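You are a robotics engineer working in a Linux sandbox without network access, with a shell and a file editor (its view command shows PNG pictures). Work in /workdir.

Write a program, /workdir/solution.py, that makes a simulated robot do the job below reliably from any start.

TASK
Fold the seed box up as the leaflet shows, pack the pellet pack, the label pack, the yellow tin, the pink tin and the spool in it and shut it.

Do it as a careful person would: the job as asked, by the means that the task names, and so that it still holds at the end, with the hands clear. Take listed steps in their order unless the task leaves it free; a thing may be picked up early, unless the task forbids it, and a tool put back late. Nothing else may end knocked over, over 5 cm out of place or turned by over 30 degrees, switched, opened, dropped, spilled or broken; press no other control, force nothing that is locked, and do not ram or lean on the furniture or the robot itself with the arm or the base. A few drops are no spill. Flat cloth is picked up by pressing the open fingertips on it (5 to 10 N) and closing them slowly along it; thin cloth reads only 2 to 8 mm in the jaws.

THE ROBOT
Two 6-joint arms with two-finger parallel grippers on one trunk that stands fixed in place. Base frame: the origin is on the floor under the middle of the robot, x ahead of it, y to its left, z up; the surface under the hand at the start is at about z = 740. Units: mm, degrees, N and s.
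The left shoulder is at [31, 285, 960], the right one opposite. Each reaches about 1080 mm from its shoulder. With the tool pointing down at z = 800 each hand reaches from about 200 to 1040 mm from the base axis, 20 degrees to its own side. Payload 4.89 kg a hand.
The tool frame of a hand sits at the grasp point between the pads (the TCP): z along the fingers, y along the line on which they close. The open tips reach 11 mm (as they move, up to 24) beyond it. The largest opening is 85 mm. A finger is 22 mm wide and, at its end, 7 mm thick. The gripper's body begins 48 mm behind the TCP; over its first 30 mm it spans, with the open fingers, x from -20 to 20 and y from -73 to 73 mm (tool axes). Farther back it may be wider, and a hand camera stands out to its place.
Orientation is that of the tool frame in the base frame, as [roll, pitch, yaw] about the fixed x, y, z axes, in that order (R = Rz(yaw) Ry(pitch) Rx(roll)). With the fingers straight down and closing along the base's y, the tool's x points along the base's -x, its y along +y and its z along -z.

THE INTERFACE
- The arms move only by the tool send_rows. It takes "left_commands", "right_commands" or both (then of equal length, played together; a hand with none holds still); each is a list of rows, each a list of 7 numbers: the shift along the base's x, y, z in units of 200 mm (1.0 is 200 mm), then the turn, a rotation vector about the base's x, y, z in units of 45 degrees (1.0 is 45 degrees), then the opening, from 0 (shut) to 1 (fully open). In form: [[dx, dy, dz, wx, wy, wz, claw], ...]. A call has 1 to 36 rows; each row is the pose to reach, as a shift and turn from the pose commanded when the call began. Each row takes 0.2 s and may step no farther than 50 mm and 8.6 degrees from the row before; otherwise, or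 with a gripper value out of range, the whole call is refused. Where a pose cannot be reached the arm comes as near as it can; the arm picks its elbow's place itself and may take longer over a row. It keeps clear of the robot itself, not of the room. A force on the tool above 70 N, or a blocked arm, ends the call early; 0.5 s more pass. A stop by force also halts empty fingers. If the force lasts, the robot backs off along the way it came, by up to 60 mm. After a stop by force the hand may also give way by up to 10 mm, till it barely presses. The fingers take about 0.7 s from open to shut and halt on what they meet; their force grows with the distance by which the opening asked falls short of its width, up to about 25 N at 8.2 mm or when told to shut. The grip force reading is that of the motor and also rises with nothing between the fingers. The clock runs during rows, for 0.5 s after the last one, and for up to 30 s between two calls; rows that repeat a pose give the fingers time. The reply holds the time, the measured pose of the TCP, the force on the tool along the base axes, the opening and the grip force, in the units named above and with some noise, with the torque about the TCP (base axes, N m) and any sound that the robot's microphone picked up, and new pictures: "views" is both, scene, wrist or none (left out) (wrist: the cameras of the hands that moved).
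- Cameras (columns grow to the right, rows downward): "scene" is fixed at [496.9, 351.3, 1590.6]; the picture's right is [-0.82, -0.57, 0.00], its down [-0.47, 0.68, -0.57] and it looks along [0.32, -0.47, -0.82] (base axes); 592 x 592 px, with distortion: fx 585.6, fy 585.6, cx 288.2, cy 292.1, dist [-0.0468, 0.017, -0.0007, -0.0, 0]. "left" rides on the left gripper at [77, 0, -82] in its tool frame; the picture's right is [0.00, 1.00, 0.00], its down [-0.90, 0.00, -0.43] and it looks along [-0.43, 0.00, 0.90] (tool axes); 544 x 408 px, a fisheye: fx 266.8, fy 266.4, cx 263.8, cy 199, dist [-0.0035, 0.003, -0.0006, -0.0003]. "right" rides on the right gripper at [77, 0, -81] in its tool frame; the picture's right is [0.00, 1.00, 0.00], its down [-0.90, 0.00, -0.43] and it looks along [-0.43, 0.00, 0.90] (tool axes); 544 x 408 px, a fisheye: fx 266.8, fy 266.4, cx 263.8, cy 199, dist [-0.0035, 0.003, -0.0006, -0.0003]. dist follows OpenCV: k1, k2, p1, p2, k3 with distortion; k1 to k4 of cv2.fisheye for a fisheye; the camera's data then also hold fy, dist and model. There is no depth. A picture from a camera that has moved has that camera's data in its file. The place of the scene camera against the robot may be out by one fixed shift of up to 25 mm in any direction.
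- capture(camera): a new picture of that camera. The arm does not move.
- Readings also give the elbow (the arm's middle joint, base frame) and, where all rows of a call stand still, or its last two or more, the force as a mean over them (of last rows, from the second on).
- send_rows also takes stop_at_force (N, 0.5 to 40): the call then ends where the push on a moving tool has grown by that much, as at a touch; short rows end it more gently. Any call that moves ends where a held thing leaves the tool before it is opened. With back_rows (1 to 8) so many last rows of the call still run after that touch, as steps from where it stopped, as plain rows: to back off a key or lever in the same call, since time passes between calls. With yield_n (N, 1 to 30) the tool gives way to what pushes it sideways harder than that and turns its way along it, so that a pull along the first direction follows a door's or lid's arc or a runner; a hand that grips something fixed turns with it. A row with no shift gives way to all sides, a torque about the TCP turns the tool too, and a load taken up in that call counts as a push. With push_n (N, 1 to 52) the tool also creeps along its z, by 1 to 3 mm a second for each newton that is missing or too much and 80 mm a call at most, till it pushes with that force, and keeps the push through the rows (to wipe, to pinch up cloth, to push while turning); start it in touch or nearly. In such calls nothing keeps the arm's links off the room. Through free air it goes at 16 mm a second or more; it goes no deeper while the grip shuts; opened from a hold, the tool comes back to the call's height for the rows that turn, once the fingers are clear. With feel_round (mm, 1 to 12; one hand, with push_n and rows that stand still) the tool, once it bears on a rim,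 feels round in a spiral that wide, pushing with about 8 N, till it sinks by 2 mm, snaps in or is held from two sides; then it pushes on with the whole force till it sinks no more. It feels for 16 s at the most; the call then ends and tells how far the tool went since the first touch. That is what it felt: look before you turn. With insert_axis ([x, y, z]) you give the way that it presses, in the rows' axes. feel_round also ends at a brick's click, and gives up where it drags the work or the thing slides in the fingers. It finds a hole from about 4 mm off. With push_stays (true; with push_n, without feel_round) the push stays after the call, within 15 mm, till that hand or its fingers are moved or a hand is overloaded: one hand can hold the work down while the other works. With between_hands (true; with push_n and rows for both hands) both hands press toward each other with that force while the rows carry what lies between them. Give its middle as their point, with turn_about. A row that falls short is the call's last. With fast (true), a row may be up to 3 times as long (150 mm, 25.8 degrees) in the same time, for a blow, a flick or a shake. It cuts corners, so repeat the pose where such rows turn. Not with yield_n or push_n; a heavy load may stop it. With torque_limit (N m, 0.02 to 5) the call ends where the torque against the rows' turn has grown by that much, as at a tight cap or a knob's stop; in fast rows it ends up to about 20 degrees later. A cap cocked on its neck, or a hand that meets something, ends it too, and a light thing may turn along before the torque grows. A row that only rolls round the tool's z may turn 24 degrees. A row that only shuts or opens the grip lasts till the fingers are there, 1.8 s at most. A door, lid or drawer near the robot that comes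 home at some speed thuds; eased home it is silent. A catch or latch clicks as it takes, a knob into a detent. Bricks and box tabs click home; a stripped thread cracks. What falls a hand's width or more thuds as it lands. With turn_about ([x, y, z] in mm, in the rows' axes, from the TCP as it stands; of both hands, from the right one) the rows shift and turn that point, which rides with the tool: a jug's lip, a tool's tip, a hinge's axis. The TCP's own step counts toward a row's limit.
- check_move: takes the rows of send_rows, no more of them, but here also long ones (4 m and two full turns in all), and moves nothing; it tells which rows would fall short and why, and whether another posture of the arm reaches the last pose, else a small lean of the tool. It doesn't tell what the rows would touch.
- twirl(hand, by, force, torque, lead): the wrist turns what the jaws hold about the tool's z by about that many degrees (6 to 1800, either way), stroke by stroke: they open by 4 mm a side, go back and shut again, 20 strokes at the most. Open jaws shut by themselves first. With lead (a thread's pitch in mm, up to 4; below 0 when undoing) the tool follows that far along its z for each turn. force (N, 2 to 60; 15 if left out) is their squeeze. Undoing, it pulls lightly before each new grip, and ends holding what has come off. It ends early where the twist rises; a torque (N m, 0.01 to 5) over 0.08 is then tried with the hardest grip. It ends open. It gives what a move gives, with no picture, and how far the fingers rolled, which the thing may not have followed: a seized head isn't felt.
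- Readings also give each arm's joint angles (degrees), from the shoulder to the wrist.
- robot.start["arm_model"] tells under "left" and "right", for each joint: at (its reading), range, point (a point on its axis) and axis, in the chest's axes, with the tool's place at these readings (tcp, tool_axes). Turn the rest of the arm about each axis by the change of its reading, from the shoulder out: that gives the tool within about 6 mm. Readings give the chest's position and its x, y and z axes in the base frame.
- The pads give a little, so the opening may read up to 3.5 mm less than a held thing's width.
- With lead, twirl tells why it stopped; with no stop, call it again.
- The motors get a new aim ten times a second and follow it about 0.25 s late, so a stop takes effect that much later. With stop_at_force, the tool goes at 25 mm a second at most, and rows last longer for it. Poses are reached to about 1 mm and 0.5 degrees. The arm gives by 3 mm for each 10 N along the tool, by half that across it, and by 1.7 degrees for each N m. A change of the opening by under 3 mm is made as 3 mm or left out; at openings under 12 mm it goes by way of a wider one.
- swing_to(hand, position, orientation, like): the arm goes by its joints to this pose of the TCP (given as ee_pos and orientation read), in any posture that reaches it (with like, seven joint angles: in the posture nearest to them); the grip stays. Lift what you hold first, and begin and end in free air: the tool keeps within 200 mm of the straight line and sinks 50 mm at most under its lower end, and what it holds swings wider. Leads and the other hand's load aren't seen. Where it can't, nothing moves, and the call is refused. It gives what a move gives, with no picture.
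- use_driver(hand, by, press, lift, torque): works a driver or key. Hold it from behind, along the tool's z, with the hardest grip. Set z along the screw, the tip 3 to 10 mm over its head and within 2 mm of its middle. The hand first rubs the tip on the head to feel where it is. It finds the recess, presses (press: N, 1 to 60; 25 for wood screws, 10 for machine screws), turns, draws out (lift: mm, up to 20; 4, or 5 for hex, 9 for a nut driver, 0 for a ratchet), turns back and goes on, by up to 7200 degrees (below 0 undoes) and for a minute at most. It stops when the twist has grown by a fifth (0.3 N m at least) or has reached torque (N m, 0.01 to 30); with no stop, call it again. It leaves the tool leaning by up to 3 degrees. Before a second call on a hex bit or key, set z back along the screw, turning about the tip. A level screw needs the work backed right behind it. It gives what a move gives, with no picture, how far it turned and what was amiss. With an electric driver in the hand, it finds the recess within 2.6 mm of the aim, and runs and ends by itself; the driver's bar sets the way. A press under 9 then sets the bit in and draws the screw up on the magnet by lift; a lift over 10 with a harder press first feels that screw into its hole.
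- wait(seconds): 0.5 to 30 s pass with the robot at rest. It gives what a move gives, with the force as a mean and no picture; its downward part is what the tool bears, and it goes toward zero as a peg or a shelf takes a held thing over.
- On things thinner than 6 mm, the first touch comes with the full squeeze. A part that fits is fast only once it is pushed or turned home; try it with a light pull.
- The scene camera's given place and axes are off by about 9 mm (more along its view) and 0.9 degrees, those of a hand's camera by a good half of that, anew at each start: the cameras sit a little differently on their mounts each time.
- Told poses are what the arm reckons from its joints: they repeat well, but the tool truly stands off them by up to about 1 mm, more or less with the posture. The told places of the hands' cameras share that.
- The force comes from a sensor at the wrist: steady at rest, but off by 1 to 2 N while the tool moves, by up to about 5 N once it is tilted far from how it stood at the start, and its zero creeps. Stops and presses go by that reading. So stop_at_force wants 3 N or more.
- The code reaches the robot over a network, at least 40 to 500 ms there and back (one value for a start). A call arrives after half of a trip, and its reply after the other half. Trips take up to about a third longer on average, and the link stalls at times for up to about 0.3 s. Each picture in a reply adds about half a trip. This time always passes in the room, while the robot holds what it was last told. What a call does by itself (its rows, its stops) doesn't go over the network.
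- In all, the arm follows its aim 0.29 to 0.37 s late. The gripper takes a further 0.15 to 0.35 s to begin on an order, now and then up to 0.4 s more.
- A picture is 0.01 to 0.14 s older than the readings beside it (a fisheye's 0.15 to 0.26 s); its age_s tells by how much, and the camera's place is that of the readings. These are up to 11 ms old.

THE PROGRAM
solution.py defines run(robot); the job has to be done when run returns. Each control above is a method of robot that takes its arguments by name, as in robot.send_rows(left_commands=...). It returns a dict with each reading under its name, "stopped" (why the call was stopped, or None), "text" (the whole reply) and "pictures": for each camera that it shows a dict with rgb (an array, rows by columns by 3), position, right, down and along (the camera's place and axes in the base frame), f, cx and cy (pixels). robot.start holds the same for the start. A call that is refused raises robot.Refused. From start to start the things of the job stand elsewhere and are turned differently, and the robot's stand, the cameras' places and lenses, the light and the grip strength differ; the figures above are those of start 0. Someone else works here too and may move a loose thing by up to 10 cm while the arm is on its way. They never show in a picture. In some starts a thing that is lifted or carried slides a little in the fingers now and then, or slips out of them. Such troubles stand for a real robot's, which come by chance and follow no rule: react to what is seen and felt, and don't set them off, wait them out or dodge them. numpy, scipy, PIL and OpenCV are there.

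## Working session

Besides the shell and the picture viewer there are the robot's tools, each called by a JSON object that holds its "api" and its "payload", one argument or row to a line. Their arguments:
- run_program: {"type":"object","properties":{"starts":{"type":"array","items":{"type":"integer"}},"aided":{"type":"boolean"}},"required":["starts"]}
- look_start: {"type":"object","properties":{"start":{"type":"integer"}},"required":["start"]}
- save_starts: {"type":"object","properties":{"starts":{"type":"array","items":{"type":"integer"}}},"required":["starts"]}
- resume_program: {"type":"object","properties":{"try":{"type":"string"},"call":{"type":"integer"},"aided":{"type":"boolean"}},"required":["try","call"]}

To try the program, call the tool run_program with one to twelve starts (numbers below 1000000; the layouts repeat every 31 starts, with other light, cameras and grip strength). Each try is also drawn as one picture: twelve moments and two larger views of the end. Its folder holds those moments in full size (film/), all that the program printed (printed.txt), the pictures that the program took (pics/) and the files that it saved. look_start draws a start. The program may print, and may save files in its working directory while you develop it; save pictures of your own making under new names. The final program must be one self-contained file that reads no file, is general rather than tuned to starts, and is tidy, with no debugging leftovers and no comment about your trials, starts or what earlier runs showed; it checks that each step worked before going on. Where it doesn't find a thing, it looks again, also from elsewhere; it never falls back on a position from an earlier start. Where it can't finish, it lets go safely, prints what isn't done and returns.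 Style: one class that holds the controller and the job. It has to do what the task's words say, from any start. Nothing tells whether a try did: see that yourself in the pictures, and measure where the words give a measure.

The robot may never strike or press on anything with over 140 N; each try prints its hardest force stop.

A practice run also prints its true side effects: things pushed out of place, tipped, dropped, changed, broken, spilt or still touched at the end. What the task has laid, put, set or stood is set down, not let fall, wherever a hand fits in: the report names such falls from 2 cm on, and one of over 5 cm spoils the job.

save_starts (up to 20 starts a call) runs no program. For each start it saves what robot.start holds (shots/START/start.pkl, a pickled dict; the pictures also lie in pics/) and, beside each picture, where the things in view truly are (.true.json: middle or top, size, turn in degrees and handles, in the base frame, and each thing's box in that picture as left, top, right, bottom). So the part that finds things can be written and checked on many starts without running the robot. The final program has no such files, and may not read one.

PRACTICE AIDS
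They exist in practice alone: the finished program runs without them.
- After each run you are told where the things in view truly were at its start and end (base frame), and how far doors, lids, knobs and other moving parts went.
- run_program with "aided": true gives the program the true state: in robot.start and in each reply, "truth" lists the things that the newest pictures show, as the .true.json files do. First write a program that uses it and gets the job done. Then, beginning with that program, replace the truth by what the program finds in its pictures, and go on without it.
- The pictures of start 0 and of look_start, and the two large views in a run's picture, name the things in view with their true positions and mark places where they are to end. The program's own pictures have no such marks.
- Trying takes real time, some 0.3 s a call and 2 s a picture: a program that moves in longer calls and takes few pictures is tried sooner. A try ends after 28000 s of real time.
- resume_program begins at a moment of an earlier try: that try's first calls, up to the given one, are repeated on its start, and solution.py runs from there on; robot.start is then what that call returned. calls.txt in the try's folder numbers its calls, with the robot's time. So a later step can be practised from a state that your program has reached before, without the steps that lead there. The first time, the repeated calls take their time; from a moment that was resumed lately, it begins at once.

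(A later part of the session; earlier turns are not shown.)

```bash
cd /workdir/w; cat core.py
```

```text
import re
import numpy as np
from collections import namedtuple
from scipy.spatial.transform import Rotation

Pose = namedtuple('Pose', 'p R g')      # TCP, tool axes, opening in mm
HANDS = ('left', 'right')
ARM_FOOT = {'left': np.array([60., 420., 0.]), 'right': np.array([60., -420., 0.])}
X, Y, Z = np.eye(3)
CARD = 3.0
MIDDLE = 73 * Y                         # of the flat blank, in the box's axes
WRIST, REACH = 266, 865                 # fingertips to wrist; the wrist's greatest distance from the arm's foot
JUT = 72                                # from the table's edge to the middle of the tray while it is folded
FOLD_AT, PACK_AT = -230, -140           # the tray's y while its walls are folded, and after that
DRAG_TILT = {'left': 25, 'right': 10}
OVERSHOOT = 1.12                        # the blank lags behind the fingertips that drag it
DRAG_POINTS = [np.array([k * x, y, 0.]) for x, y in ((0, -168), (60, -168), (0, -112), (60, -112), (127, -50), (127, 50), (70, 0),
                                                    (60, 112), (118, 235), (60, 220), (0, 220), (60, 270), (0, 270)) for k in (-1, 1)]
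TILT, GRIP_HEIGHT = 20, 9               # the lean of the hand and the height of its tips as it picks a thing up
Panel = namedtuple('Panel', 'name out hinge length lift_at fold_at overfold least')
NEAR_SIDE = Panel('side', X, 101.5, 51.2, 45, 45, 158, 85)
FAR_SIDE = Panel('side', -X, 101.5, 51.2, -25, 25, 160, 85)
NEAR_WING = Panel('wing', X, 97, 43, 275, 275, 165, 89)
FAR_WING = Panel('wing', -X, 97, 43, 202, 275, 165, 89)
FLAP = Panel('flap', Y, 301, 42, -10, -10, 122, 58)
EARS = {(1, 1): 170, (-1, 1): 170, (-1, -1): 162, (1, -1): 165}
LEFT_HAND_EAR = 1, -1


class Failed(Exception):
    pass


class Slipped(Exception):
    pass


def sin(a): return np.sin(np.radians(a))
def cos(a): return np.cos(np.radians(a))
def azimuth(v): return np.degrees(np.arctan2(v[1], v[0]))
def wrap(a): return (a + 180) % 360 - 180
def unit(v): return np.asarray(v, float) / np.linalg.norm(v)
def turn(v): return Rotation.from_rotvec(np.asarray(v, float), degrees=True).as_matrix()
def turn_of(R): return Rotation.from_matrix(R).as_rotvec(degrees=True)


def frame(z, x):
    z = unit(z)
    x = unit(np.asarray(x, float) - z * (z @ x))
    return np.c_[x, np.cross(z, x), z]


def overreach(g):
    return np.interp(g, [0, 20, 30, 40, 50, 60, 70, 78, 85], [24.1, 24, 23.4, 22.4, 21, 19, 16.3, 13.6, 10.9])


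def tip_of(q): return q.p + q.R[:, 2] * overreach(q.g)
def shifted(q, d): return q._replace(p=q.p + np.asarray(d, float))


class Core:
    def __init__(self, robot):
        self.robot, self.reply = robot, robot.start
        self.aim = {h: self.measured(h) for h in HANDS}
        self.zero = {h: np.zeros(3) for h in HANDS}
        self.origin, self.axes = np.array([700, -230, 740.]), turn(180 * Z)
        self.headroom, self.held, self.clicks = 130, None, 0

    def measured(self, h):
        r = self.reply
        R = Rotation.from_euler('xyz', r[h + '_orientation'], degrees=True).as_matrix()
        return Pose(np.array(r[h + '_ee_pos'], float), R, float(np.clip(r[h + '_gripper_width'], 0, 85)))

    def raw_force(self, h):
        return np.array(self.reply.get(h + '_mean force') or self.reply[h + '_ft_force'], float)

    def tare(self, h): self.zero[h] = self.raw_force(h)
    def force(self, h): return self.axes.T @ (self.raw_force(h) - self.zero[h])
    def world(self, p): return self.origin + self.axes @ np.asarray(p, float)
    def local(self, p): return self.axes.T @ (np.asarray(p, float) - self.origin)
    def tip(self, h): return self.local(tip_of(self.measured(h)))

    def pose(self, tip, z=-Z, x=X, g=0):
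        R = self.axes @ frame(z, x)
        return Pose(self.world(tip) - R[:, 2] * overreach(g), R, g)

    def square_pose(self, tip, z=-Z, x=X):
        """A pose in the axes that the box would have if it were turned square to the table's edge."""
        axes = turn(180 * Z)
        R = axes @ frame(z, x)
        return Pose(self.world(MIDDLE) + axes @ (tip - MIDDLE) - R[:, 2] * overreach(0), R, 0)

    def rows_between(self, h, a, b, step, swing):
        def split(q):
            axis = np.cross(-Z, q.R[:, 2])
            n = np.linalg.norm(axis)
            lean = axis / (n + 1e-9) * np.degrees(np.arctan2(n, -q.R[2, 2]))
            home = 180 + azimuth(q.p - ARM_FOOT[h])
            return np.r_[lean, home + wrap(azimuth(turn(-lean) @ q.R[:, 0]) - home)]
        w = turn_of(b.R @ a.R.T)
        if np.linalg.norm(w) < 60:
            angle, at = np.linalg.norm(w), lambda t: turn(w * t) @ a.R
        else:
            u, v = split(a), split(b)
            angle = np.linalg.norm((v - u)[:3]) + abs((v - u)[3])
            def at(t):
                m = u + (v - u) * t
                return turn(m[:3]) @ frame(-Z, [cos(m[3]), sin(m[3]), 0])
        n = int(np.ceil(max(np.linalg.norm(b.p - a.p) / step, angle / swing, 1)))
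        return [Pose(a.p + (b.p - a.p) * t, at(t), b.g) for t in np.arange(1, n + 1) / n]

    def move(self, step=42, swing=8, rest=0, views=None, left=(), right=(), **options):
        rows = {}
        for h, ways in (('left', left), ('right', right)):
            if len(ways):
                ends = [self.aim[h], *ways]
                rows[h] = [q for a, b in zip(ends, ways) for q in self.rows_between(h, a, b, step, swing)]
        n = max(map(len, rows.values())) + rest
        for r in rows.values():
            r += [r[-1]] * (n - len(r))
        done = 0
        while done < n:
            args, end = dict(options), min(done + 36, n)
            for h, r in rows.items():
                a = self.aim[h]
                args[h + '_commands'] = [np.r_[(q.p - a.p) / 200, turn_of(q.R @ a.R.T) / 45, q.g / 85].tolist()
                                         for q in r[done:end]]
            if views and end == n:
                args['views'] = views
            self.reply = self.robot.send_rows(**args)
            self.sent(rows)
            self.clicks += self.reply['text'].count('click')
            stop = self.reply['stopped'] or ('out of reach' if 'short by' in self.reply['text'] else '')
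            idle = {h: [self.aim[h]] for h in HANDS if h not in rows}
            for h, r in rows.items():
                self.aim[h] = r[end - 1]
            if stop:
                self.aim = {h: self.measured(h)._replace(g=self.aim[h].g) for h in HANDS}
            if 'left the tool' in stop:
                self.note('stop')
                if self.held:
                    self.held = None
                    raise Slipped
                ways = {h: r[done + int(re.search(r'row (\d+)', stop)[1]) - 1:] for h, r in rows.items()}
                return self.move(step=step, swing=swing, views=views, **ways, **idle, **options)
            if stop:
                if 'stop_at_force' in options and stop != 'out of reach':
                    return True
                raise Failed('the arm was stopped: ' + stop)
            done = end
        return False

    def sent(self, rows): pass

    def go(self, h, *ways, **options): return self.move(**{h: ways}, **options)

    def nudge(self, h, d, **options):
        return self.go(h, shifted(self.aim[h], self.axes @ np.asarray(d, float)), **options)

    def press(self, h, want, tolerance=2.5, mask=(1, 1, 1)):
        for _ in range(5):
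            miss = (np.asarray(want) - self.force(h)) * mask
            if np.linalg.norm(miss) < tolerance:
                return
            self.nudge(h, -miss * [.38, .38, .48], step=4, rest=2)

    def rise(self, h, height=None):
        now = self.measured(h)._replace(g=self.aim[h].g)
        self.go(h, shifted(now, 2 * Z), shifted(now, max(2, (height or self.headroom) - self.tip(h)[2]) * Z))

    def route(self, h, q, height=None):
        """Way points to above the pose q that keep to the hand's own side of the box."""
        ends = [shifted(e, Z * max(0, (height or self.headroom) - self.local(tip_of(e))[2])) for e in (self.aim[h], q)]
        a, b = (self.local(tip_of(e)) for e in ends)
        if abs(a[0] - b[0]) < 60:
            return ends
        lane = max(a[1], b[1], 150) if h == 'right' else min(a[1], b[1], -170)
        return [ends[0], *(shifted(e, self.axes @ Y * (lane - p[1])) for e, p in zip(ends, (a, b))), ends[1]]

    def park(self, h):
        self.rise(h)
        self.go(h, self.square_pose([40, -290 if h == 'left' else 320, self.headroom + 30], x=.1 * X - self.aim[h].R[:, 0]))
```

```bash
cd /workdir/w; cat see.py
```

```text
import cv2
from scipy.ndimage import map_coordinates

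TABLE = 740.
CELL = 4
GRID = np.stack(np.meshgrid(np.arange(480, 1160, CELL), np.arange(-820, 660, CELL), 0, indexing='ij'), -1)[:, :, 0]
Sight = namedtuple('Sight', 'hand picture masks outlines')
Thing = namedtuple('Thing', 'colour length width height slot')
THINGS = {'pellet pack': Thing('green', 75, 40, 24, (44, -27)),
          'label pack': Thing('white', 85, 30, 20, (-42, -32)),
          'yellow tin': Thing('yellow', 50, 50, 22, (-59, 24)),
          'pink tin': Thing('pink', 50, 50, 22, (0, 35)),
          'spool': Thing('brown', 44, 44, 26, (57, 28))}

# The half of the blank at x > 0: each panel's parent, the way that it lies from its crease, the crease, the corners.
HALF_BLANK = {
    'base': (None, None, 0, [(101.5, -86.6), (101.5, 86.6)]),
    'side': ('base', X, 101.5, [(101.5, -83.2), (152.7, -83.2), (152.7, 83.2), (101.5, 83.2)]),
    'front ear': ('side', -Y, 83.2, [(104, -83.2), (150.5, -83.2), (150.5, -122), (141, -141.5), (104, -141.5)]),
    'back ear': ('side', Y, 83.2, [(104, 83.2), (150.5, 83.2), (150.5, 122), (141, 141.5), (104, 141.5)]),
    'front': ('base', -Y, 86.6, [(101.5, -86.6), (101.5, -137.7)]),
    'rim': ('front', -Y, 137.7, [(98.5, -137.7), (98.5, -144.4)]),
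    'liner': ('rim', -Y, 144.4, [(98.5, -144.4), (96.5, -193)]),
    'tab': ('liner', X, 0, [(37, -190), (37, -196), (73, -196), (73, -190)]),
    'back': ('base', Y, 86.6, [(101.5, 86.6), (101.5, 137.6)]),
    'lid': ('back', Y, 137.6, [(97, 137.6), (97, 301)]),
    'wing': ('lid', X, 97, [(97, 143), (108, 147), (120, 157.5), (131, 172), (140, 190), (140, 279), (97, 293)]),
    'flap': ('lid', Y, 301, [(92, 301), (81, 343)])}


def slab(corners, low, high):
    return np.array([(x, y, z) for x, y in corners for z in (low, high)])


def box_solids(folds):
    """The corners of the box's panels at these fold angles; a pair of angles is (near, far)."""
    halves = []
    for half, mirror in enumerate(([1, 1, 1], [-1, 1, 1])):
        frames, solids = {None: (np.eye(3), np.zeros(3))}, {}
        for name, (parent, out, crease, corners) in HALF_BLANK.items():
            R, p = frames[parent]
            angle = np.broadcast_to(folds.get(name, 0), 2)[half]
            if angle:
                bend, pivot = turn(np.cross(out, Z) * angle), out * crease + Z * CARD / 2
                R, p = R @ bend, p + R @ (pivot - bend @ pivot)
            frames[name] = R, p
            solids[name] = (slab(corners, 0, CARD) @ R.T + p) * mirror
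        halves.append(solids)
    near, far = halves
    return [s for n in near for s in ([np.vstack([near[n], far[n]])] if len(near[n]) == 4 else [near[n], far[n]])]


def placed(solids, place):
    R = turn(Z * place[2])
    return [s @ R.T + [place[0], place[1], TABLE] for s in solids]


def outside(solids, eye, rays):
    """By what angle (radians) each ray passes outside of the convex solids; below 0 it hits one."""
    nearest = np.full(len(rays), np.inf)
    for solid in solids:
        d = solid - eye
        hull = d[cv2.convexHull(np.float32(d[:, :2] / -d[:, 2:]), returnPoints=False)[:, 0]]
        normals = np.cross(hull, np.roll(hull, -1, 0))
        normals /= np.linalg.norm(normals, axis=1, keepdims=True) + 1e-9
        nearest = np.minimum(nearest, (rays @ normals.T).max(1))
    return nearest


def lens(picture, angle):
    return angle * np.polyval([*picture['dist'][::-1], 1], angle ** 2)


def pixel_rays(picture, pixels):
    flat = (pixels - [picture['cx'], picture['cy']]) / [picture['f'], picture['fy']]
    radius = np.linalg.norm(flat, axis=1, keepdims=True) + 1e-9
    angle = radius.copy()
    for _ in range(5):
        angle += radius - lens(picture, angle)
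    return np.c_[flat / radius * np.sin(angle), np.cos(angle)]


def ray_pixels(picture, rays):
    radius = np.linalg.norm(rays[..., :2], axis=-1, keepdims=True) + 1e-9
    flat = rays[..., :2] / radius * lens(picture, np.arctan2(radius, rays[..., 2:]))
    return flat * [picture['f'], picture['fy']] + [picture['cx'], picture['cy']]


def tints(picture):
    """Warmth, greenness and lightness of each pixel, as logarithms."""
    r, g, b = np.moveaxis(np.log(cv2.GaussianBlur(np.float32(picture['rgb']), (0, 0), .8) + 8), 2, 0)
    return np.dstack([r - b, g - (r + b) / 2, (r + g + b) / 3])


def table_tint(picture):
    lit = tints(picture).reshape(-1, 3)
    lit = lit[lit[:, 2] > np.log(70)]
    return np.median(lit[lit[:, 0] < np.percentile(lit[:, 0], 5) + .12], 0)


def colour_masks(tint):
    warm, green, light = np.moveaxis(tint, -1, 0)
    blue = warm < np.interp(light, [.1, .3], [.17, .1])
    grey = ~blue & (warm < .52) & (abs(green) < .06)
    return {'table': blue & (abs(green) < .08) & (light > -1),
            'floor': grey & (light > -1.1) & (light < -.1),
            'white': grey & (light > -.45),
            'brown': (warm > .55) & (green > -.06) & (green < .11) & (light > -1.15),
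            'green': (green > .15) & (green > .6 * warm) & (light > -1.2),
            'yellow': (green > .11) & (green > .16 * warm) & (green < .5 * warm) & (light > -1.2),
            'pink': (green < -.13) & (light > -1)}


def outline(picture, tint, ground):
    """The rays, to a fraction of a pixel, along which the ground borders on something, and that thing's colour."""
    ground = cv2.GaussianBlur(np.float32(ground), (0, 0), 1.2)
    contours = cv2.findContours(np.uint8(ground > .5), cv2.RETR_LIST, cv2.CHAIN_APPROX_NONE)[0]
    points = np.vstack([np.zeros((0, 2), int), *(c[:, 0] for c in contours)])
    normals = -np.dstack(np.gradient(ground)[::-1])[points[:, 1], points[:, 0]]
    normals /= np.linalg.norm(normals, axis=1, keepdims=True) + 1e-9
    steps = np.arange(-2, 4.6, .5)
    across = (points[:, None] + normals[:, None] * steps[:, None]).T[::-1]
    rgb = np.float32(picture['rgb'])
    profile = map_coordinates(rgb[..., 0] - rgb[..., 2], across, order=1, mode='nearest')
    low, high = profile[:2].mean(0), profile[-3:].mean(0)
    share = np.clip((profile - low) / np.maximum(high - low, 1), 0, 1)
    points = points + normals * (steps[-1] + .25 - .5 * share.sum(0))[:, None]
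    beyond = [map_coordinates(t, across[:, -3], order=1, mode='nearest') for t in np.moveaxis(tint, 2, 0)]
    return pixel_rays(picture, points), colour_masks(np.stack(beyond, -1))


def viewpoint(sight, fix):
    """The camera's place and axes, with the correction of its mount."""
    axes = np.array([sight.picture[k] for k in ('right', 'down', 'along')], float).T
    return sight.picture['position'] + axes @ fix[:3], axes @ turn(fix[3:])


def on_plane(eye, rays, z):
    return eye + rays * (z - eye[2]) / np.minimum(rays[:, 2:], -1e-3)


def gap(solids, points):
    """How far, seen from above, the points lie outside of the solids."""
    eye = np.array([800, 0, 1e5])
    return outside(solids, eye, (np.c_[points[:, :2], np.full(len(points), TABLE)] - eye) / eye[2]) * eye[2]


def thing_solids(thing, place):
    if thing.length == thing.width:
        corners = [(thing.width / 2 * cos(a), thing.width / 2 * sin(a)) for a in range(0, 360, 15)]
    else:
        corners = [(k * thing.length / 2, j * thing.width / 2) for k in (-1, 1) for j in (-1, 1)]
    return placed([slab(corners, 0, thing.height)], place)


def ring(inner, outer):
    """A kernel on the map's grid that averages between two radii."""
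    steps = np.arange(-int(outer / CELL), int(outer / CELL) + 1) * CELL
    radius = np.hypot(steps[:, None], steps)
    kernel = np.float32((radius >= inner) & (radius <= outer))
    return kernel / kernel.sum()


def blur(image, kernel):
    return cv2.filter2D(image, -1, kernel, borderType=cv2.BORDER_CONSTANT)


def adjust(residuals, guess, spread, gates):
    """Robust least squares about a guess; residuals (pixels) beyond the shrinking gate do not count."""
    guess, prior = np.array(guess, float), np.diag(1 / np.asarray(spread, float))
    x = guess.copy()
    for gate in gates:
        r = residuals(x)
        weight = np.clip(1 - (r / gate) ** 2, 0, None) / gate
        slopes = np.stack([residuals(x + e) - r for e in np.eye(len(x)) * .05], 1) / .05
        x -= np.linalg.lstsq(np.vstack([slopes * weight[:, None], prior]), np.r_[r * weight, prior @ (x - guess)])[0]
    return x, residuals(x)


class See(Core):
    def __init__(self, robot):
        super().__init__(robot)
        self.table_tint, self.mount = {}, {h: np.zeros(6) for h in HANDS}
        self.edge, self.bare, self.places, self.things = None, None, {}, dict(THINGS)
        self.folds = {name: np.zeros(2) for name in HALF_BLANK}

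    def look(self, h):
        picture = self.robot.capture(camera=h)['pictures'][h]
        return self.read(h, picture)

    def read(self, h, picture):
        tint = tints(picture) - self.table_tint.setdefault(h, table_tint(picture))
        masks = {**colour_masks(tint), 'light': tint[..., 2]}
        rays, beyond = outline(picture, tint, masks['table'])
        sight = Sight(h, picture, masks, {'any': rays, 'card': rays[beyond['brown']], 'grey': rays[beyond['floor'] | beyond['white']]})
        if self.edge:
            rays, beyond = outline(picture, tint, masks['floor'])
            eye, axes = viewpoint(sight, self.mount[h])
            off_table = on_plane(eye, rays @ axes.T, TABLE)[:, 0] < self.edge - 4
            sight.outlines['card'] = np.vstack([sight.outlines['card'], rays[beyond['brown'] & off_table]])
        return sight

    def map_of(self, sight, colour, height):
        """Where the sight shows this colour, on a level grid at that height over the table."""
        eye, axes = viewpoint(sight, self.mount[sight.hand])
        pixels = ray_pixels(sight.picture, (GRID + Z * (TABLE + height) - eye) @ axes)
        return cv2.remap(np.float32(sight.masks[colour]), np.float32(pixels), None, cv2.INTER_LINEAR)

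    def misfit(self, sight, rays, solids, mount=None):
        """How many pixels each ray passes outside of the solids."""
        eye, axes = viewpoint(sight, self.mount[sight.hand] if mount is None else mount)
        return outside(solids, eye, rays @ axes.T) * sight.picture['f']

    def shadow_of(self, sight, solids, height):
        """Where, on the grid at that height, the sight is in line with the solids."""
        eye = viewpoint(sight, self.mount[sight.hand])[0]
        rays = GRID.reshape(-1, 3) + Z * (TABLE + height) - eye
        return outside(solids, eye, rays).reshape(GRID.shape[:2]) < 4

    def rays_near(self, sight, colour, solids, within):
        rays = sight.outlines[colour]
        return rays[abs(self.misfit(sight, rays, solids)) < within]

    def find_box(self, sights, yaws=range(0, 360, 4)):
        """Set the box's place roughly, by sliding its ground plan over the map of the card."""
        card = np.clip(sum(self.map_of(s, 'brown', CARD) - self.map_of(s, 'table', CARD) for s in sights), -1, 1)
        best, solids = [], box_solids(self.folds)
        for yaw in yaws:
            shape = np.zeros((181, 181), np.float32)
            for solid in placed(solids, (0, 0, yaw)):
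                cv2.fillConvexPoly(shape, cv2.convexHull(np.int32(np.round(solid[:, 1::-1] / CELL + 90))), 1)
            score = blur(card, shape / shape.sum())
            best.append((score.max(), *GRID.reshape(-1, 3)[score.argmax(), :2], yaw))
        score, *place = max(best)
        if score > .5:
            self.set_box(place)
        return score > .5

    def calibrate(self, sights):
        """Fit the flat blank and the mounts of both cameras to the outlines in all sights."""
        flat, place = box_solids({}), self.box_place()
        rays = [self.rays_near(s, 'card', placed(flat, place), 25) for s in sights]

        def residuals(x):
            solids, mount = placed(flat, x[:3]), dict(zip(HANDS, x[3:].reshape(2, 6)))
            return np.concatenate([self.misfit(s, r, solids, mount[s.hand]) for s, r in zip(sights, rays)])
        x, r = adjust(residuals, np.r_[place, np.zeros(12)], [20, 20, 5] + 2 * ([4] * 3 + [.5] * 3), [25, 16, 10, 6, 4, 3, 2, 1.5, 1.5])
        self.mount = dict(zip(HANDS, x[3:].reshape(2, 6)))
        self.set_box(x[:3])
        self.note('calibrated', r)
        return np.mean(abs(r) < 1) > .6

    def find_edge(self, sights):
        found = []
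        for sight in sights:
            eye, axes = viewpoint(sight, self.mount[sight.hand])
            points = on_plane(eye, sight.outlines['grey'] @ axes.T, TABLE)
            found += [x for x, y, _ in points if 450 < x < eye[0] and abs(y - eye[1]) < 350]
        found = np.array(found)
        self.edge = np.median(found[abs(found - np.median(found)) < 6])
        self.bare = np.max([self.map_of(sight, 'table', 0) for sight in sights], 0)

    def fit_thing(self, thing, sight, last_place):
        """Places at which this shape fits a patch of its colour, each with the share of its outline that is borne out."""
        is_round = thing.length == thing.width
        reach = np.hypot(thing.length, 0 if is_round else thing.width) / 2
        colour, table = (self.map_of(sight, c, thing.height * .7) for c in (thing.colour, 'table'))
        if thing.colour == 'brown':
            colour[self.shadow_of(sight, self.box_now(), thing.height * .7)] = 0
        score = blur(colour, ring(0, reach * .8)) * blur(table - 2 * colour, ring(reach + 12, reach + 24))
        if score.max() < .05:
            return
        spot = GRID.reshape(-1, 3)[score.argmax(), :2]
        rays = self.rays_near(sight, 'any', thing_solids(thing, (*spot, 0)), 45)
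        eye = viewpoint(sight, self.mount[sight.hand])[0]
        scale = sight.picture['f'] / np.linalg.norm(eye - [*spot, TABLE])
        girth = scale * (thing.width * np.pi if is_round else 2 * (thing.length + thing.width))
        guesses = [((*spot, yaw), 12) for yaw in range(0, 180, 180 if is_round else 30)]
        for guess, doubt in guesses + [(last_place, 5)] * (last_place is not None):
            x, r = adjust(lambda x: self.misfit(sight, rays, thing_solids(thing, x)), guess, (20, 20, 60),
                          np.geomspace(doubt * scale, 3, 7))
            if colour[gap(thing_solids(thing, x), GRID.reshape(-1, 3)).reshape(colour.shape) < 0].mean() > .4:
                yield np.sum(abs(r) < 1.5) / girth, x

    def find_thing(self, name, sights):
        """Update the thing's place if one of the sights shows it on the table; a pack may also lie on its side."""
        flat = THINGS[name]
        shapes = {flat: 1}
        if flat.length > flat.width:
            shapes[flat._replace(width=flat.height, height=flat.width)] = .8
        fits = [(trust * support, place, thing) for thing, trust in shapes.items() for sight in sights
                for support, place in self.fit_thing(thing, sight, self.places.get(name))]
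        support, place, thing = max(fits, key=lambda fit: fit[0], default=(0, None, None))
        self.note('thing', name, support, place, thing)
        if support > .45:
            self.places[name], self.things[name] = place, thing
        return support > .45

    def tray_contents(self, sight):
        """Where, in the box's axes, the things lie that the sight shows in the tray."""
        spots = (GRID - self.origin) @ self.axes
        inside, found = (abs(spots[..., 0]) < 88) & (abs(spots[..., 1]) < 70), {}
        for name, thing in self.things.items():
            radius = thing.width / 2 - 2
            score = blur(self.map_of(sight, thing.colour, thing.height), ring(0, radius))
            if thing.colour == 'brown':
                light = self.map_of(sight, 'light', thing.height)
                score = (score > .9) * (blur(light, ring(10, radius)) - blur(light, ring(radius + 4, radius + 10)))
            score *= inside
            self.note('tray', name, score.max(), spots.reshape(-1, 3)[score.argmax(), :2])
            if score.max() > (.55 if thing.length > thing.width else .35):
                found[name] = spots[score > .8 * score.max(), :2].mean(0)
        return found

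    def set_box(self, place):
        self.origin, self.axes = np.array([place[0], place[1], TABLE]), turn(Z * place[2])

    def box_place(self):
        return np.r_[self.origin[:2], azimuth(self.axes[:, 0])]

    def box_now(self):
        return placed(box_solids(self.folds), self.box_place())

    def fit_box(self, sight, reach=14):
        """Update the box's place and its raised panels; False where the outline does not agree with them."""
        free = [(n, halves) for n, (*_, corners) in HALF_BLANK.items()
                for halves in ([[0], [1]] if len(corners) > 2 else [[0, 1]]) if self.folds[n][halves].any()]

        def folds_of(x):
            folds = {n: a.copy() for n, a in self.folds.items()}
            for (n, halves), angle in zip(free, x[3:]):
                folds[n][halves] = angle
            return folds
        solids_of = lambda x: placed(box_solids(folds_of(x)), x[:3])
        guess = np.r_[self.box_place(), [self.folds[n][halves[0]] for n, halves in free]]
        rays = self.rays_near(sight, 'card', solids_of(guess), reach + 20)
        x, r = adjust(lambda x: self.misfit(sight, rays, solids_of(x)), guess, [reach, reach, reach / 3] + [5] * len(free),
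                      np.geomspace(reach, 1.5, 9))
        good, stray = np.sum(abs(r) < 1.2), np.sum(r > 3)
        self.note('fit', good, stray, x, free)
        if good < 200 or stray > good / 4:
            return False
        self.set_box(x[:3])
        self.folds = folds_of(x)
        return True

    def match_folds(self, sight, choices):
        """Take on the one of these sets of fold angles that best explains the outline, and refine it."""
        def score(choice):
            solids = placed(box_solids({**self.folds, **choice}), self.box_place())
            return np.sum(1 / (1 + (self.misfit(sight, sight.outlines['card'], solids) / 2) ** 2))
        self.folds.update(max(choices, key=score))
        return self.fit_box(sight)

    def fold_angle(self, sight, name, halves):
        self.match_folds(sight, [{name: np.where(halves, a, self.folds[name])} for a in np.arange(0., 121, 2)])
        return self.folds[name][np.argmax(halves)]

    def lid_angle(self, sight):
        """The summed angle of back wall and lid: 180 when the box is shut."""
        backs = {a: np.interp(a, [36, 105, 170], [36, 50, 87]) for a in range(36, 181, 2)}
        self.match_folds(sight, [{'back': np.full(2, b), 'lid': np.full(2, a - b)} for a, b in backs.items()])
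        return self.folds['back'][0] + self.folds['lid'][0]
```

```bash
cd /workdir/w; sed -n 1,330p job.py
```

```text
class Job(See):
    def note(self,*a): pass

    # Looking

    def look_from(self, h, tip, z=-Z, x=X):
        q = self.square_pose(tip, z, x)
        self.go(h, shifted(self.aim[h], Z * max(0, self.headroom - self.tip(h)[2])), q, rest=2)
        return self.look(h)

    def survey(self):
        """Find the blank, the table's edge and the five things, and true up both hand cameras on the blank."""
        for middle in ((700, -230), (760, -130), (760, -330)):
            self.set_box((*middle, 180))
            self.move(rest=2, left=[self.pose([-40, -430, 300])], right=[self.pose([-20, 20, 290])])
            sights = [self.look(h) for h in HANDS]
            sights += [self.look_from('right', [-70, y, 220], x=[.2, j, 0]) for y, j in ((60, 1), (-10, -1))]
            self.park('right')
            sights += [self.look_from('left', [-70, y, 220], [-.25, 0, -1], [.3, -1, 0]) for y in (-230, -430)]
            if self.find_box(sights) and self.calibrate(sights):
                self.find_edge(sights)
                for name in THINGS:
                    self.find_thing(name, sights)
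                return
        raise Failed('the flat box is not to be seen')

    def locate_box(self, reach=14):
        self.park('left')
        for tip in ([-20, 60, self.headroom + 120], [-60, 0, self.headroom + 170]):
            sight = self.look_from('right', tip)
            if self.fit_box(sight, reach) or self.fit_box(sight, 40) or self.find_box([sight]) and self.fit_box(sight, 30):
                return sight
        raise Failed('the box is not as it should be')

    # Bringing the blank to the table's edge

    def room_at(self, name, place):
        """The gap between a thing and the box at this place."""
        return gap(placed(box_solids(self.folds), place), thing_solids(self.things[name], self.places[name])[0]).min()

    def next_stroke(self, goal):
        now = self.box_place()
        spin = wrap(goal[2] - now[2])
        if abs(spin) > 50:
            pivot = np.array([self.edge + 95, goal[1] - 120, 0])
            yaw = now[2] + np.clip(spin, -45, 45) * (np.linalg.norm((self.world(MIDDLE) - pivot)[:2]) < 40)
            goal = np.r_[(pivot - turn(Z * yaw) @ MIDDLE)[:2], yaw]
        return np.r_[goal[:2] - now[:2], wrap(goal[2] - now[2])]

    def drag_point(self, h, way):
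        """The point of the blank that stays on the table and in reach all the way and lies farthest to the hand's side."""
        def usable(point):
            track = np.vstack([placed([point], self.box_place() + way * t) for t in np.linspace(0, 1, 5)])
            reach = np.linalg.norm((track - ARM_FOOT[h])[:, :2], axis=1).max() - WRIST * sin(DRAG_TILT[h])
            return track[:, 0].min() > self.edge + 15 and reach < REACH
        side = lambda point: placed([point], self.box_place() + way / 2)[0][1] * ARM_FOOT[h][1]
        return max(filter(usable, DRAG_POINTS), key=side, default=None)

    def drag(self, way, force=12):
        """Slide and turn the flat blank under one fingertip of each hand."""
        for way in (way, way * .6, way * .3):
            points = {h: self.drag_point(h, way) for h in HANDS}
            if all(p is not None for p in points.values()):
                break
        else:
            raise Failed('the blank is out of reach')
        start, ends = self.box_place(), {}
        at = lambda point, t: placed([point], start + way * t)[0]
        for h, tilt in DRAG_TILT.items():
            away = unit((at(points[h], .5) - ARM_FOOT[h]) * [1, 1, 0])
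            ends[h] = points[h] + Z * (CARD + 11 * sin(tilt)), frame(-Z * cos(tilt) + away * sin(tilt), -away)

        def poses(*stations):
            return {h: [Pose(at(p, t) + Z * up - R[:, 2] * overreach(0), R, 0) for t, up in stations] for h, (p, R) in ends.items()}
        self.go('right', *poses((0, 110))['right'])
        self.move(rest=2, **poses((0, 110), (0, 25), (0, 5)))
        for h in HANDS:
            self.tare(h)
        self.move(step=4, rest=2, **poses((0, -force / 2)))
        n = int(max(np.linalg.norm(way[:2]), abs(way[2]) * 4) / 10) + 2
        self.move(rest=1, **poses(*((t, -force / 2) for t in np.arange(1, n + 1) / n)))
        self.note('drag')
        self.move(**poses((1, 4), (1, 120)))
        self.set_box(start + way / OVERSHOOT)

    def set_aside(self, name):
        """Put a thing down on bare table, left of where the box is folded."""
        h, spots = 'left', GRID.reshape(-1, 3)
        self.park('right')
        self.fetch(name)
        start = self.places.pop(name)
        free = (blur(self.bare, ring(0, 70)).ravel() > .97) & (spots[:, 1] > 70) & (np.linalg.norm(spots - ARM_FOOT[h], axis=1) < REACH)
        for place in self.places.values():
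            free &= np.linalg.norm(spots[:, :2] - place[:2], axis=1) > 110
        if not free.any():
            raise Failed(f'there is no room to set the {name} aside')
        spot = min(spots[free, :2], key=lambda s: np.linalg.norm(s - start[:2]))
        grip, way = self.aim[h], np.r_[spot - start[:2], 0]
        try:
            self.go(h, shifted(grip, 36 * Z), shifted(grip, way + 36 * Z), shifted(grip, way + 20 * Z), rest=1)
            self.go(h, shifted(grip, way - 4 * Z), step=4, stop_at_force=4)
            self.let_go()
            self.places[name] = start + way
        except Slipped:
            self.search(name)

    def place_blank(self):
        goal = np.array([self.edge + JUT, FOLD_AT, 180])
        for _ in range(16):
            way = self.next_stroke(goal)
            sweep = lambda n: min(self.room_at(n, self.box_place() + way * t) for t in np.linspace(.1, 1.1, 11))
            blocking = [n for n in self.places if self.room_at(n, goal) < 25 or sweep(n) < 3]
            if blocking:
                self.set_aside(blocking[0])
            elif abs(way[0]) < 3 and abs(way[1]) < 15 and abs(wrap(self.box_place()[2] - 180)) < 1.5:
                return
            else:
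                self.drag(way * OVERSHOOT)
            self.locate_box(25)
        raise Failed('the blank does not follow the fingers')

    # Folding

    def hold(self, h, x, y, force=25, side=(0, 0), lean=None, tilt=30, g=0):
        if lean is None:
            lean = [.4, -.9, 0] if h == 'left' else [.1, 1, 0]
        lean = unit(lean)
        R = frame(-Z * cos(tilt) - lean * sin(tilt), Y if h == 'left' else -Y)
        q = self.pose([x, y, CARD + abs(R[2, :2]) @ [11, 7]], R[:, 2], R[:, 0], g)
        self.go(h, *self.route(h, q), shifted(q, 20 * Z), shifted(q, 5 * Z), rest=2)
        self.tare(h)
        self.nudge(h, [0, 0, -5 - .35 * force], step=4, rest=2)
        self.press(h, [*side, force])
        self.note('hold', h)

    def behind(self, panel, angle, radius):
        """The right fingertip against the outer face of a panel that stands at this angle."""
        out, along = panel.out, X + Y - abs(panel.out)
        tilt = np.interp(angle, [55, 95], [30, 0]) if out[0] > 0 else 15 * out[1]
        corner = (out * (panel.hinge + radius * cos(angle) + 1.5 * sin(angle)) + along * panel.fold_at
                  + Z * (1.5 + radius * sin(angle) - 1.5 * cos(angle)))
        tip = corner + 11 * (out * cos(tilt) - Z * sin(tilt))
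        return self.pose(tip, -Z * cos(tilt) - out * sin(tilt) - .25 * Y * along[1], abs(out))

    def overfold(self, panel, first, top):
        at = lambda a: self.behind(panel, a, panel.length - 12)
        for a in (first, 65, 65):
            self.go('right', *map(at, np.linspace(a, top, int((top - a) / 8) + 1)), rest=4, step=15)
            self.note('over', 'right')
            self.go('right', *map(at, np.linspace(top, 65, 8)))
        self.go('right', shifted(self.aim['right'], 15 * self.axes @ panel.out))

    def hook_panel(self, panel):
        under = self.behind(panel, -35, panel.length)
        outside_it = shifted(under, 25 * self.axes @ panel.out)
        self.go('right', *self.route('right', outside_it), outside_it, under, rest=1)
        return -25

    def lift_panel(self, panel):
        """Raise a panel off the table by the friction of a fingertip that pushes on its edge and leans along with it."""
        h, out, along = 'right', panel.out, X + Y - abs(panel.out)

        def at(angle, radius, up=0):
            lean = np.interp(angle, [0, 16, 24, 50], [4, 20, 20, 0])
            corner = out * (panel.hinge + radius * cos(angle)) + along * panel.lift_at + Z * (radius * sin(angle) + up)
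            return self.pose(corner + 11 * (out * cos(lean) + Z * sin(lean)), out * sin(lean) - Z * cos(lean), abs(out))
        beside = lambda up: at(0, panel.length + 8, up)
        self.press('left', 36 * Z - 9 * out)
        self.go(h, *self.route(h, beside(5)))
        for force in (21, 22, 24, 24):
            self.go(h, beside(20), beside(5), rest=2)
            self.tare(h)
            self.go(h, beside(-3), at(0, panel.length - 4, -3), step=3, rest=2)
            self.press(h, force * out + 4 * Z, 2); self.note('edge', h)
            radius = panel.length + self.axes.T @ (self.aim[h].p - at(0, panel.length).p) @ out
            floor = (self.measured(h).p - at(0, panel.length).p)[2]
            self.go(h, *(at(a, radius, floor) for a in (0, 3, 7, 11, 16, 22, 30, 38, 46, 54, 62)), rest=2)
            self.note('arc')
            lifted = np.linalg.norm(self.force(h)) > 3
            self.go(h, at(0, panel.length - 16, panel.length - 4), beside(panel.length - 6), step=20)
            if lifted:
                break
        first = self.behind(panel, 8, panel.length + 8)
        self.go(h, shifted(first, 25 * Z), first, step=20)
        return 18

    def fold_panel(self, panel):
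        """Fold a side, a wing or the flap so far that it springs back to its upright rest."""
        halves = [panel.out[0] >= 0, panel.out[0] <= 0]
        angle, top = 0, panel.overfold
        for _ in range(3):
            if angle < 20:
                first = self.hook_panel(panel) if panel.out[0] > 0 else self.lift_panel(panel)
            else:
                first = min(angle - 10, 55)
                q = self.behind(panel, first - 10, panel.length + 8)
                self.go('right', *self.route('right', q), q)
            self.overfold(panel, first, top)
            q = self.pose([-20, {'side': 150, 'wing': 340, 'flap': 280}[panel.name], 170], x=[1, -.3, 0] if panel is FLAP else [.3, 1, 0])
            self.go('right', *self.route('right', q), q, rest=2)
            angle = self.fold_angle(self.look('right'), panel.name, halves)
            self.note('angle', panel.name, angle)
            if angle > panel.least:
                return
            if angle > 60:
                top = min(top + 1.3 * (panel.least - 3 - angle), 178)
        raise Failed(f'a {panel.name} of the box does not stay up')

    def fold_sides(self):
        self.park('right')
        self.hold('left', 10, -25, side=(-2, 0))
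        for half, panel in enumerate((NEAR_SIDE, FAR_SIDE)):
            self.folds['front ear'][half] = self.folds['back ear'][half] = -18
            self.fold_panel(panel)

    def ear_pose(self, h, k, j, a):
        along, out = np.array([-k * sin(a), j * cos(a), 0]), np.array([k * cos(a), j * sin(a), 0])
        x = Y if h == 'right' and j < 0 else X
        half = 11 * abs(out @ x) + 7 * np.sqrt(1 - (out @ x) ** 2)
        return self.pose([k * 103, j * 83.2, 13] + 44 * along + (half + 1.5) * out, [-.2 * max(out[0], -.5 if j < 0 else -1), -.1 if h == 'right' else .1, -1], x)

    def fold_ear(self, h, k, j):
        at, top = lambda a: self.ear_pose(h, k, j, a), EARS[k, j]
        angles = self.folds['back ear' if j > 0 else 'front ear']
        first = min(angles[int(k < 0)] - 22, -35)
        self.go(h, *self.route(h, at(first)), shifted(at(first), 60 * Z))
        self.go(h, *map(at, np.linspace(first, top, int((top - first) / 8))), rest=4, step=15)
        self.go(h, *map(at, np.linspace(top, 55, 8)), shifted(at(55), 110 * Z))
        angles[int(k < 0)] = 90

    def erect_side(self, h, k):
        at = lambda x: self.pose([k * x, -60, 36], [0, -.1 if h == 'right' else .1, -1], Y if h == 'right' else X)
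        half = 7 if h == 'right' else 11
        self.go(h, *self.route(h, at(135), 90), at(135))
        self.go(h, at(99 + half), step=8, rest=2)
        self.go(h, at(135), shifted(at(135), 90 * Z))

    def ears_out(self):
        """The ears that stick out of the tray, each by the signs of its corner's x and y."""
        self.park('right')
        sight, out = self.locate_box(), []
        for (k, j) in EARS:
            name = 'back ear' if j > 0 else 'front ear'
            self.match_folds(sight, [{name: np.where([k > 0, k < 0], a, self.folds[name])} for a in (90., -20., 0., 20.)])
            out += [(k, j)] * int(self.folds[name][int(k < 0)] < 45)
        return out

    def fold_ears(self):
        out = list(EARS)
        for _ in range(2):
            if out != [LEFT_HAND_EAR]:
                self.rise('left', 25)
                self.hold('left', 40, -62)
                for corner in out:
                    if corner != LEFT_HAND_EAR:
                        self.fold_ear('right', *corner)
                self.erect_side('right', -1)
            if LEFT_HAND_EAR in out:
                self.brace_tray()
                self.fold_ear('left', *LEFT_HAND_EAR)
                self.erect_side('left', 1)
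            out = self.ears_out()
            if not out:
                return
        raise Failed('an ear does not stay folded in')

    def brace_tray(self):
        self.park('right')
        self.locate_box()
        self.hold('right', -10, 30, 28, lean=Y, g=50)

    def front_pose(self, x, y, z, tilt, g=0, lean=0):
        """(y, z): tip of the inner pad"""
        R = turn([lean, 0, 0]) @ frame([-sin(tilt), 0, -cos(tilt)], X)
        return self.pose(np.array([x, y, z]) - (Y * cos(lean) + Z * sin(lean)) * g / 2, R[:, 2], R[:, 0], g)

    def hook_front(self, hinge=-86.6, radius=38, top=85):
        h = 'left'

        def at(a):
            z = 1.5 + radius * sin(a) - 8 * cos(a)
            return self.front_pose(np.interp(z, [-12, 10], [93, 82]), hinge - radius * cos(a) - 9 * sin(a),
                                   z - 5 * cos(a), np.interp(a, [25, 90], [55, 25]))
        first = -np.degrees(7 / radius)
        out = 35 * self.axes @ X
        self.go(h, shifted(at(first), out + 140 * Z), shifted(at(first), out), rest=1)
        self.go(h, at(first), step=8, rest=1)
        self.go(h, *map(at, np.linspace(first, top, 20)), rest=5)
        self.go(h, *map(at, np.linspace(top, 25, 8)), shifted(at(25), out), shifted(at(25), out + 110 * Z))
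        self.folds['front'][:] = 48

    def crease_front(self):
        """Roll the front wall over with the shut fingers, which brace each other, so that its creases stay bent."""
        h = 'left'
        at = lambda w: self.front_pose(40, *w, 10)
        over = [(-145, 76), (-115, 88), (-95, 91), (-81, 89), (-68, 83), (-56, 72), (-48, 60), (-44, 48)]
        down = [(-42, 37), (-44, 27), (-48, 18), (-53, 12)]
        self.go(h, *self.route(h, at((-195, 55))), at((-195, 55)), step=30)
        self.tare(h)
        self.go(h, *map(at, over), step=8, rest=1); self.note('over', h)
        for _ in range(3):
            self.go(h, *map(at, down), step=5, rest=5); self.note('down', h)
            self.go(h, *map(at, [*down[-2::-1], over[-1]]), step=8); self.note('up', h)
        self.go(h, *map(at, [(-50, 70), (-70, 95), (-90, 115)]), step=10)
        for name, angle in (('front', 52), ('rim', 55), ('liner', 32)):
            self.folds[name][:] = angle

    def roll_front(self):
        """Stand the wall up with the outer pad, turn its liner down with the inner one and squeeze them together."""
        h = 'left'
        at = lambda y, z, lean=0, g=58: self.front_pose(52, y, z, 10, g, lean)
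        self.go(h, at(-110, 115, 45), at(-105, 80, 45), rest=2)
        self.go(h, at(-50, 79, 45), at(-37, 63, 25), step=7, swing=5)
        arc = [(-40, 53, 25, 54), (-41.5, 42, 20, 51), (-44.5, 31, 14, 47), (-50, 21, 7, 41), (-58, 13, 0, 34), (-63, 9, 0, 30), (-66, 9, 0, 25)]
        self.go(h, *(at(*way) for way in arc), step=4, rest=2); self.note('rolled', h)
        for y, z, g in ((-70, 10, 18), (-74, 11, 12), (-83, 12, 0), (-83, 14, 0), (-84, 16, 0), (-86, 18, 0)):
            self.go(h, at(y, z, 0, g), step=4, rest=3); self.note('pinch', h)
            flat = self.measured(h).g < 3 * CARD + 2
            if flat:
                break
        self.go(h, self.aim[h]._replace(g=30 if flat else 60), rest=4)
        self.rise(h, 100)
        return flat

    def click_front(self):
        """Press on the rim until both tabs have clicked into their slots."""
        h = 'left'
        for x, force in ((30, 34), (-45, 40), (55, 40)):
```

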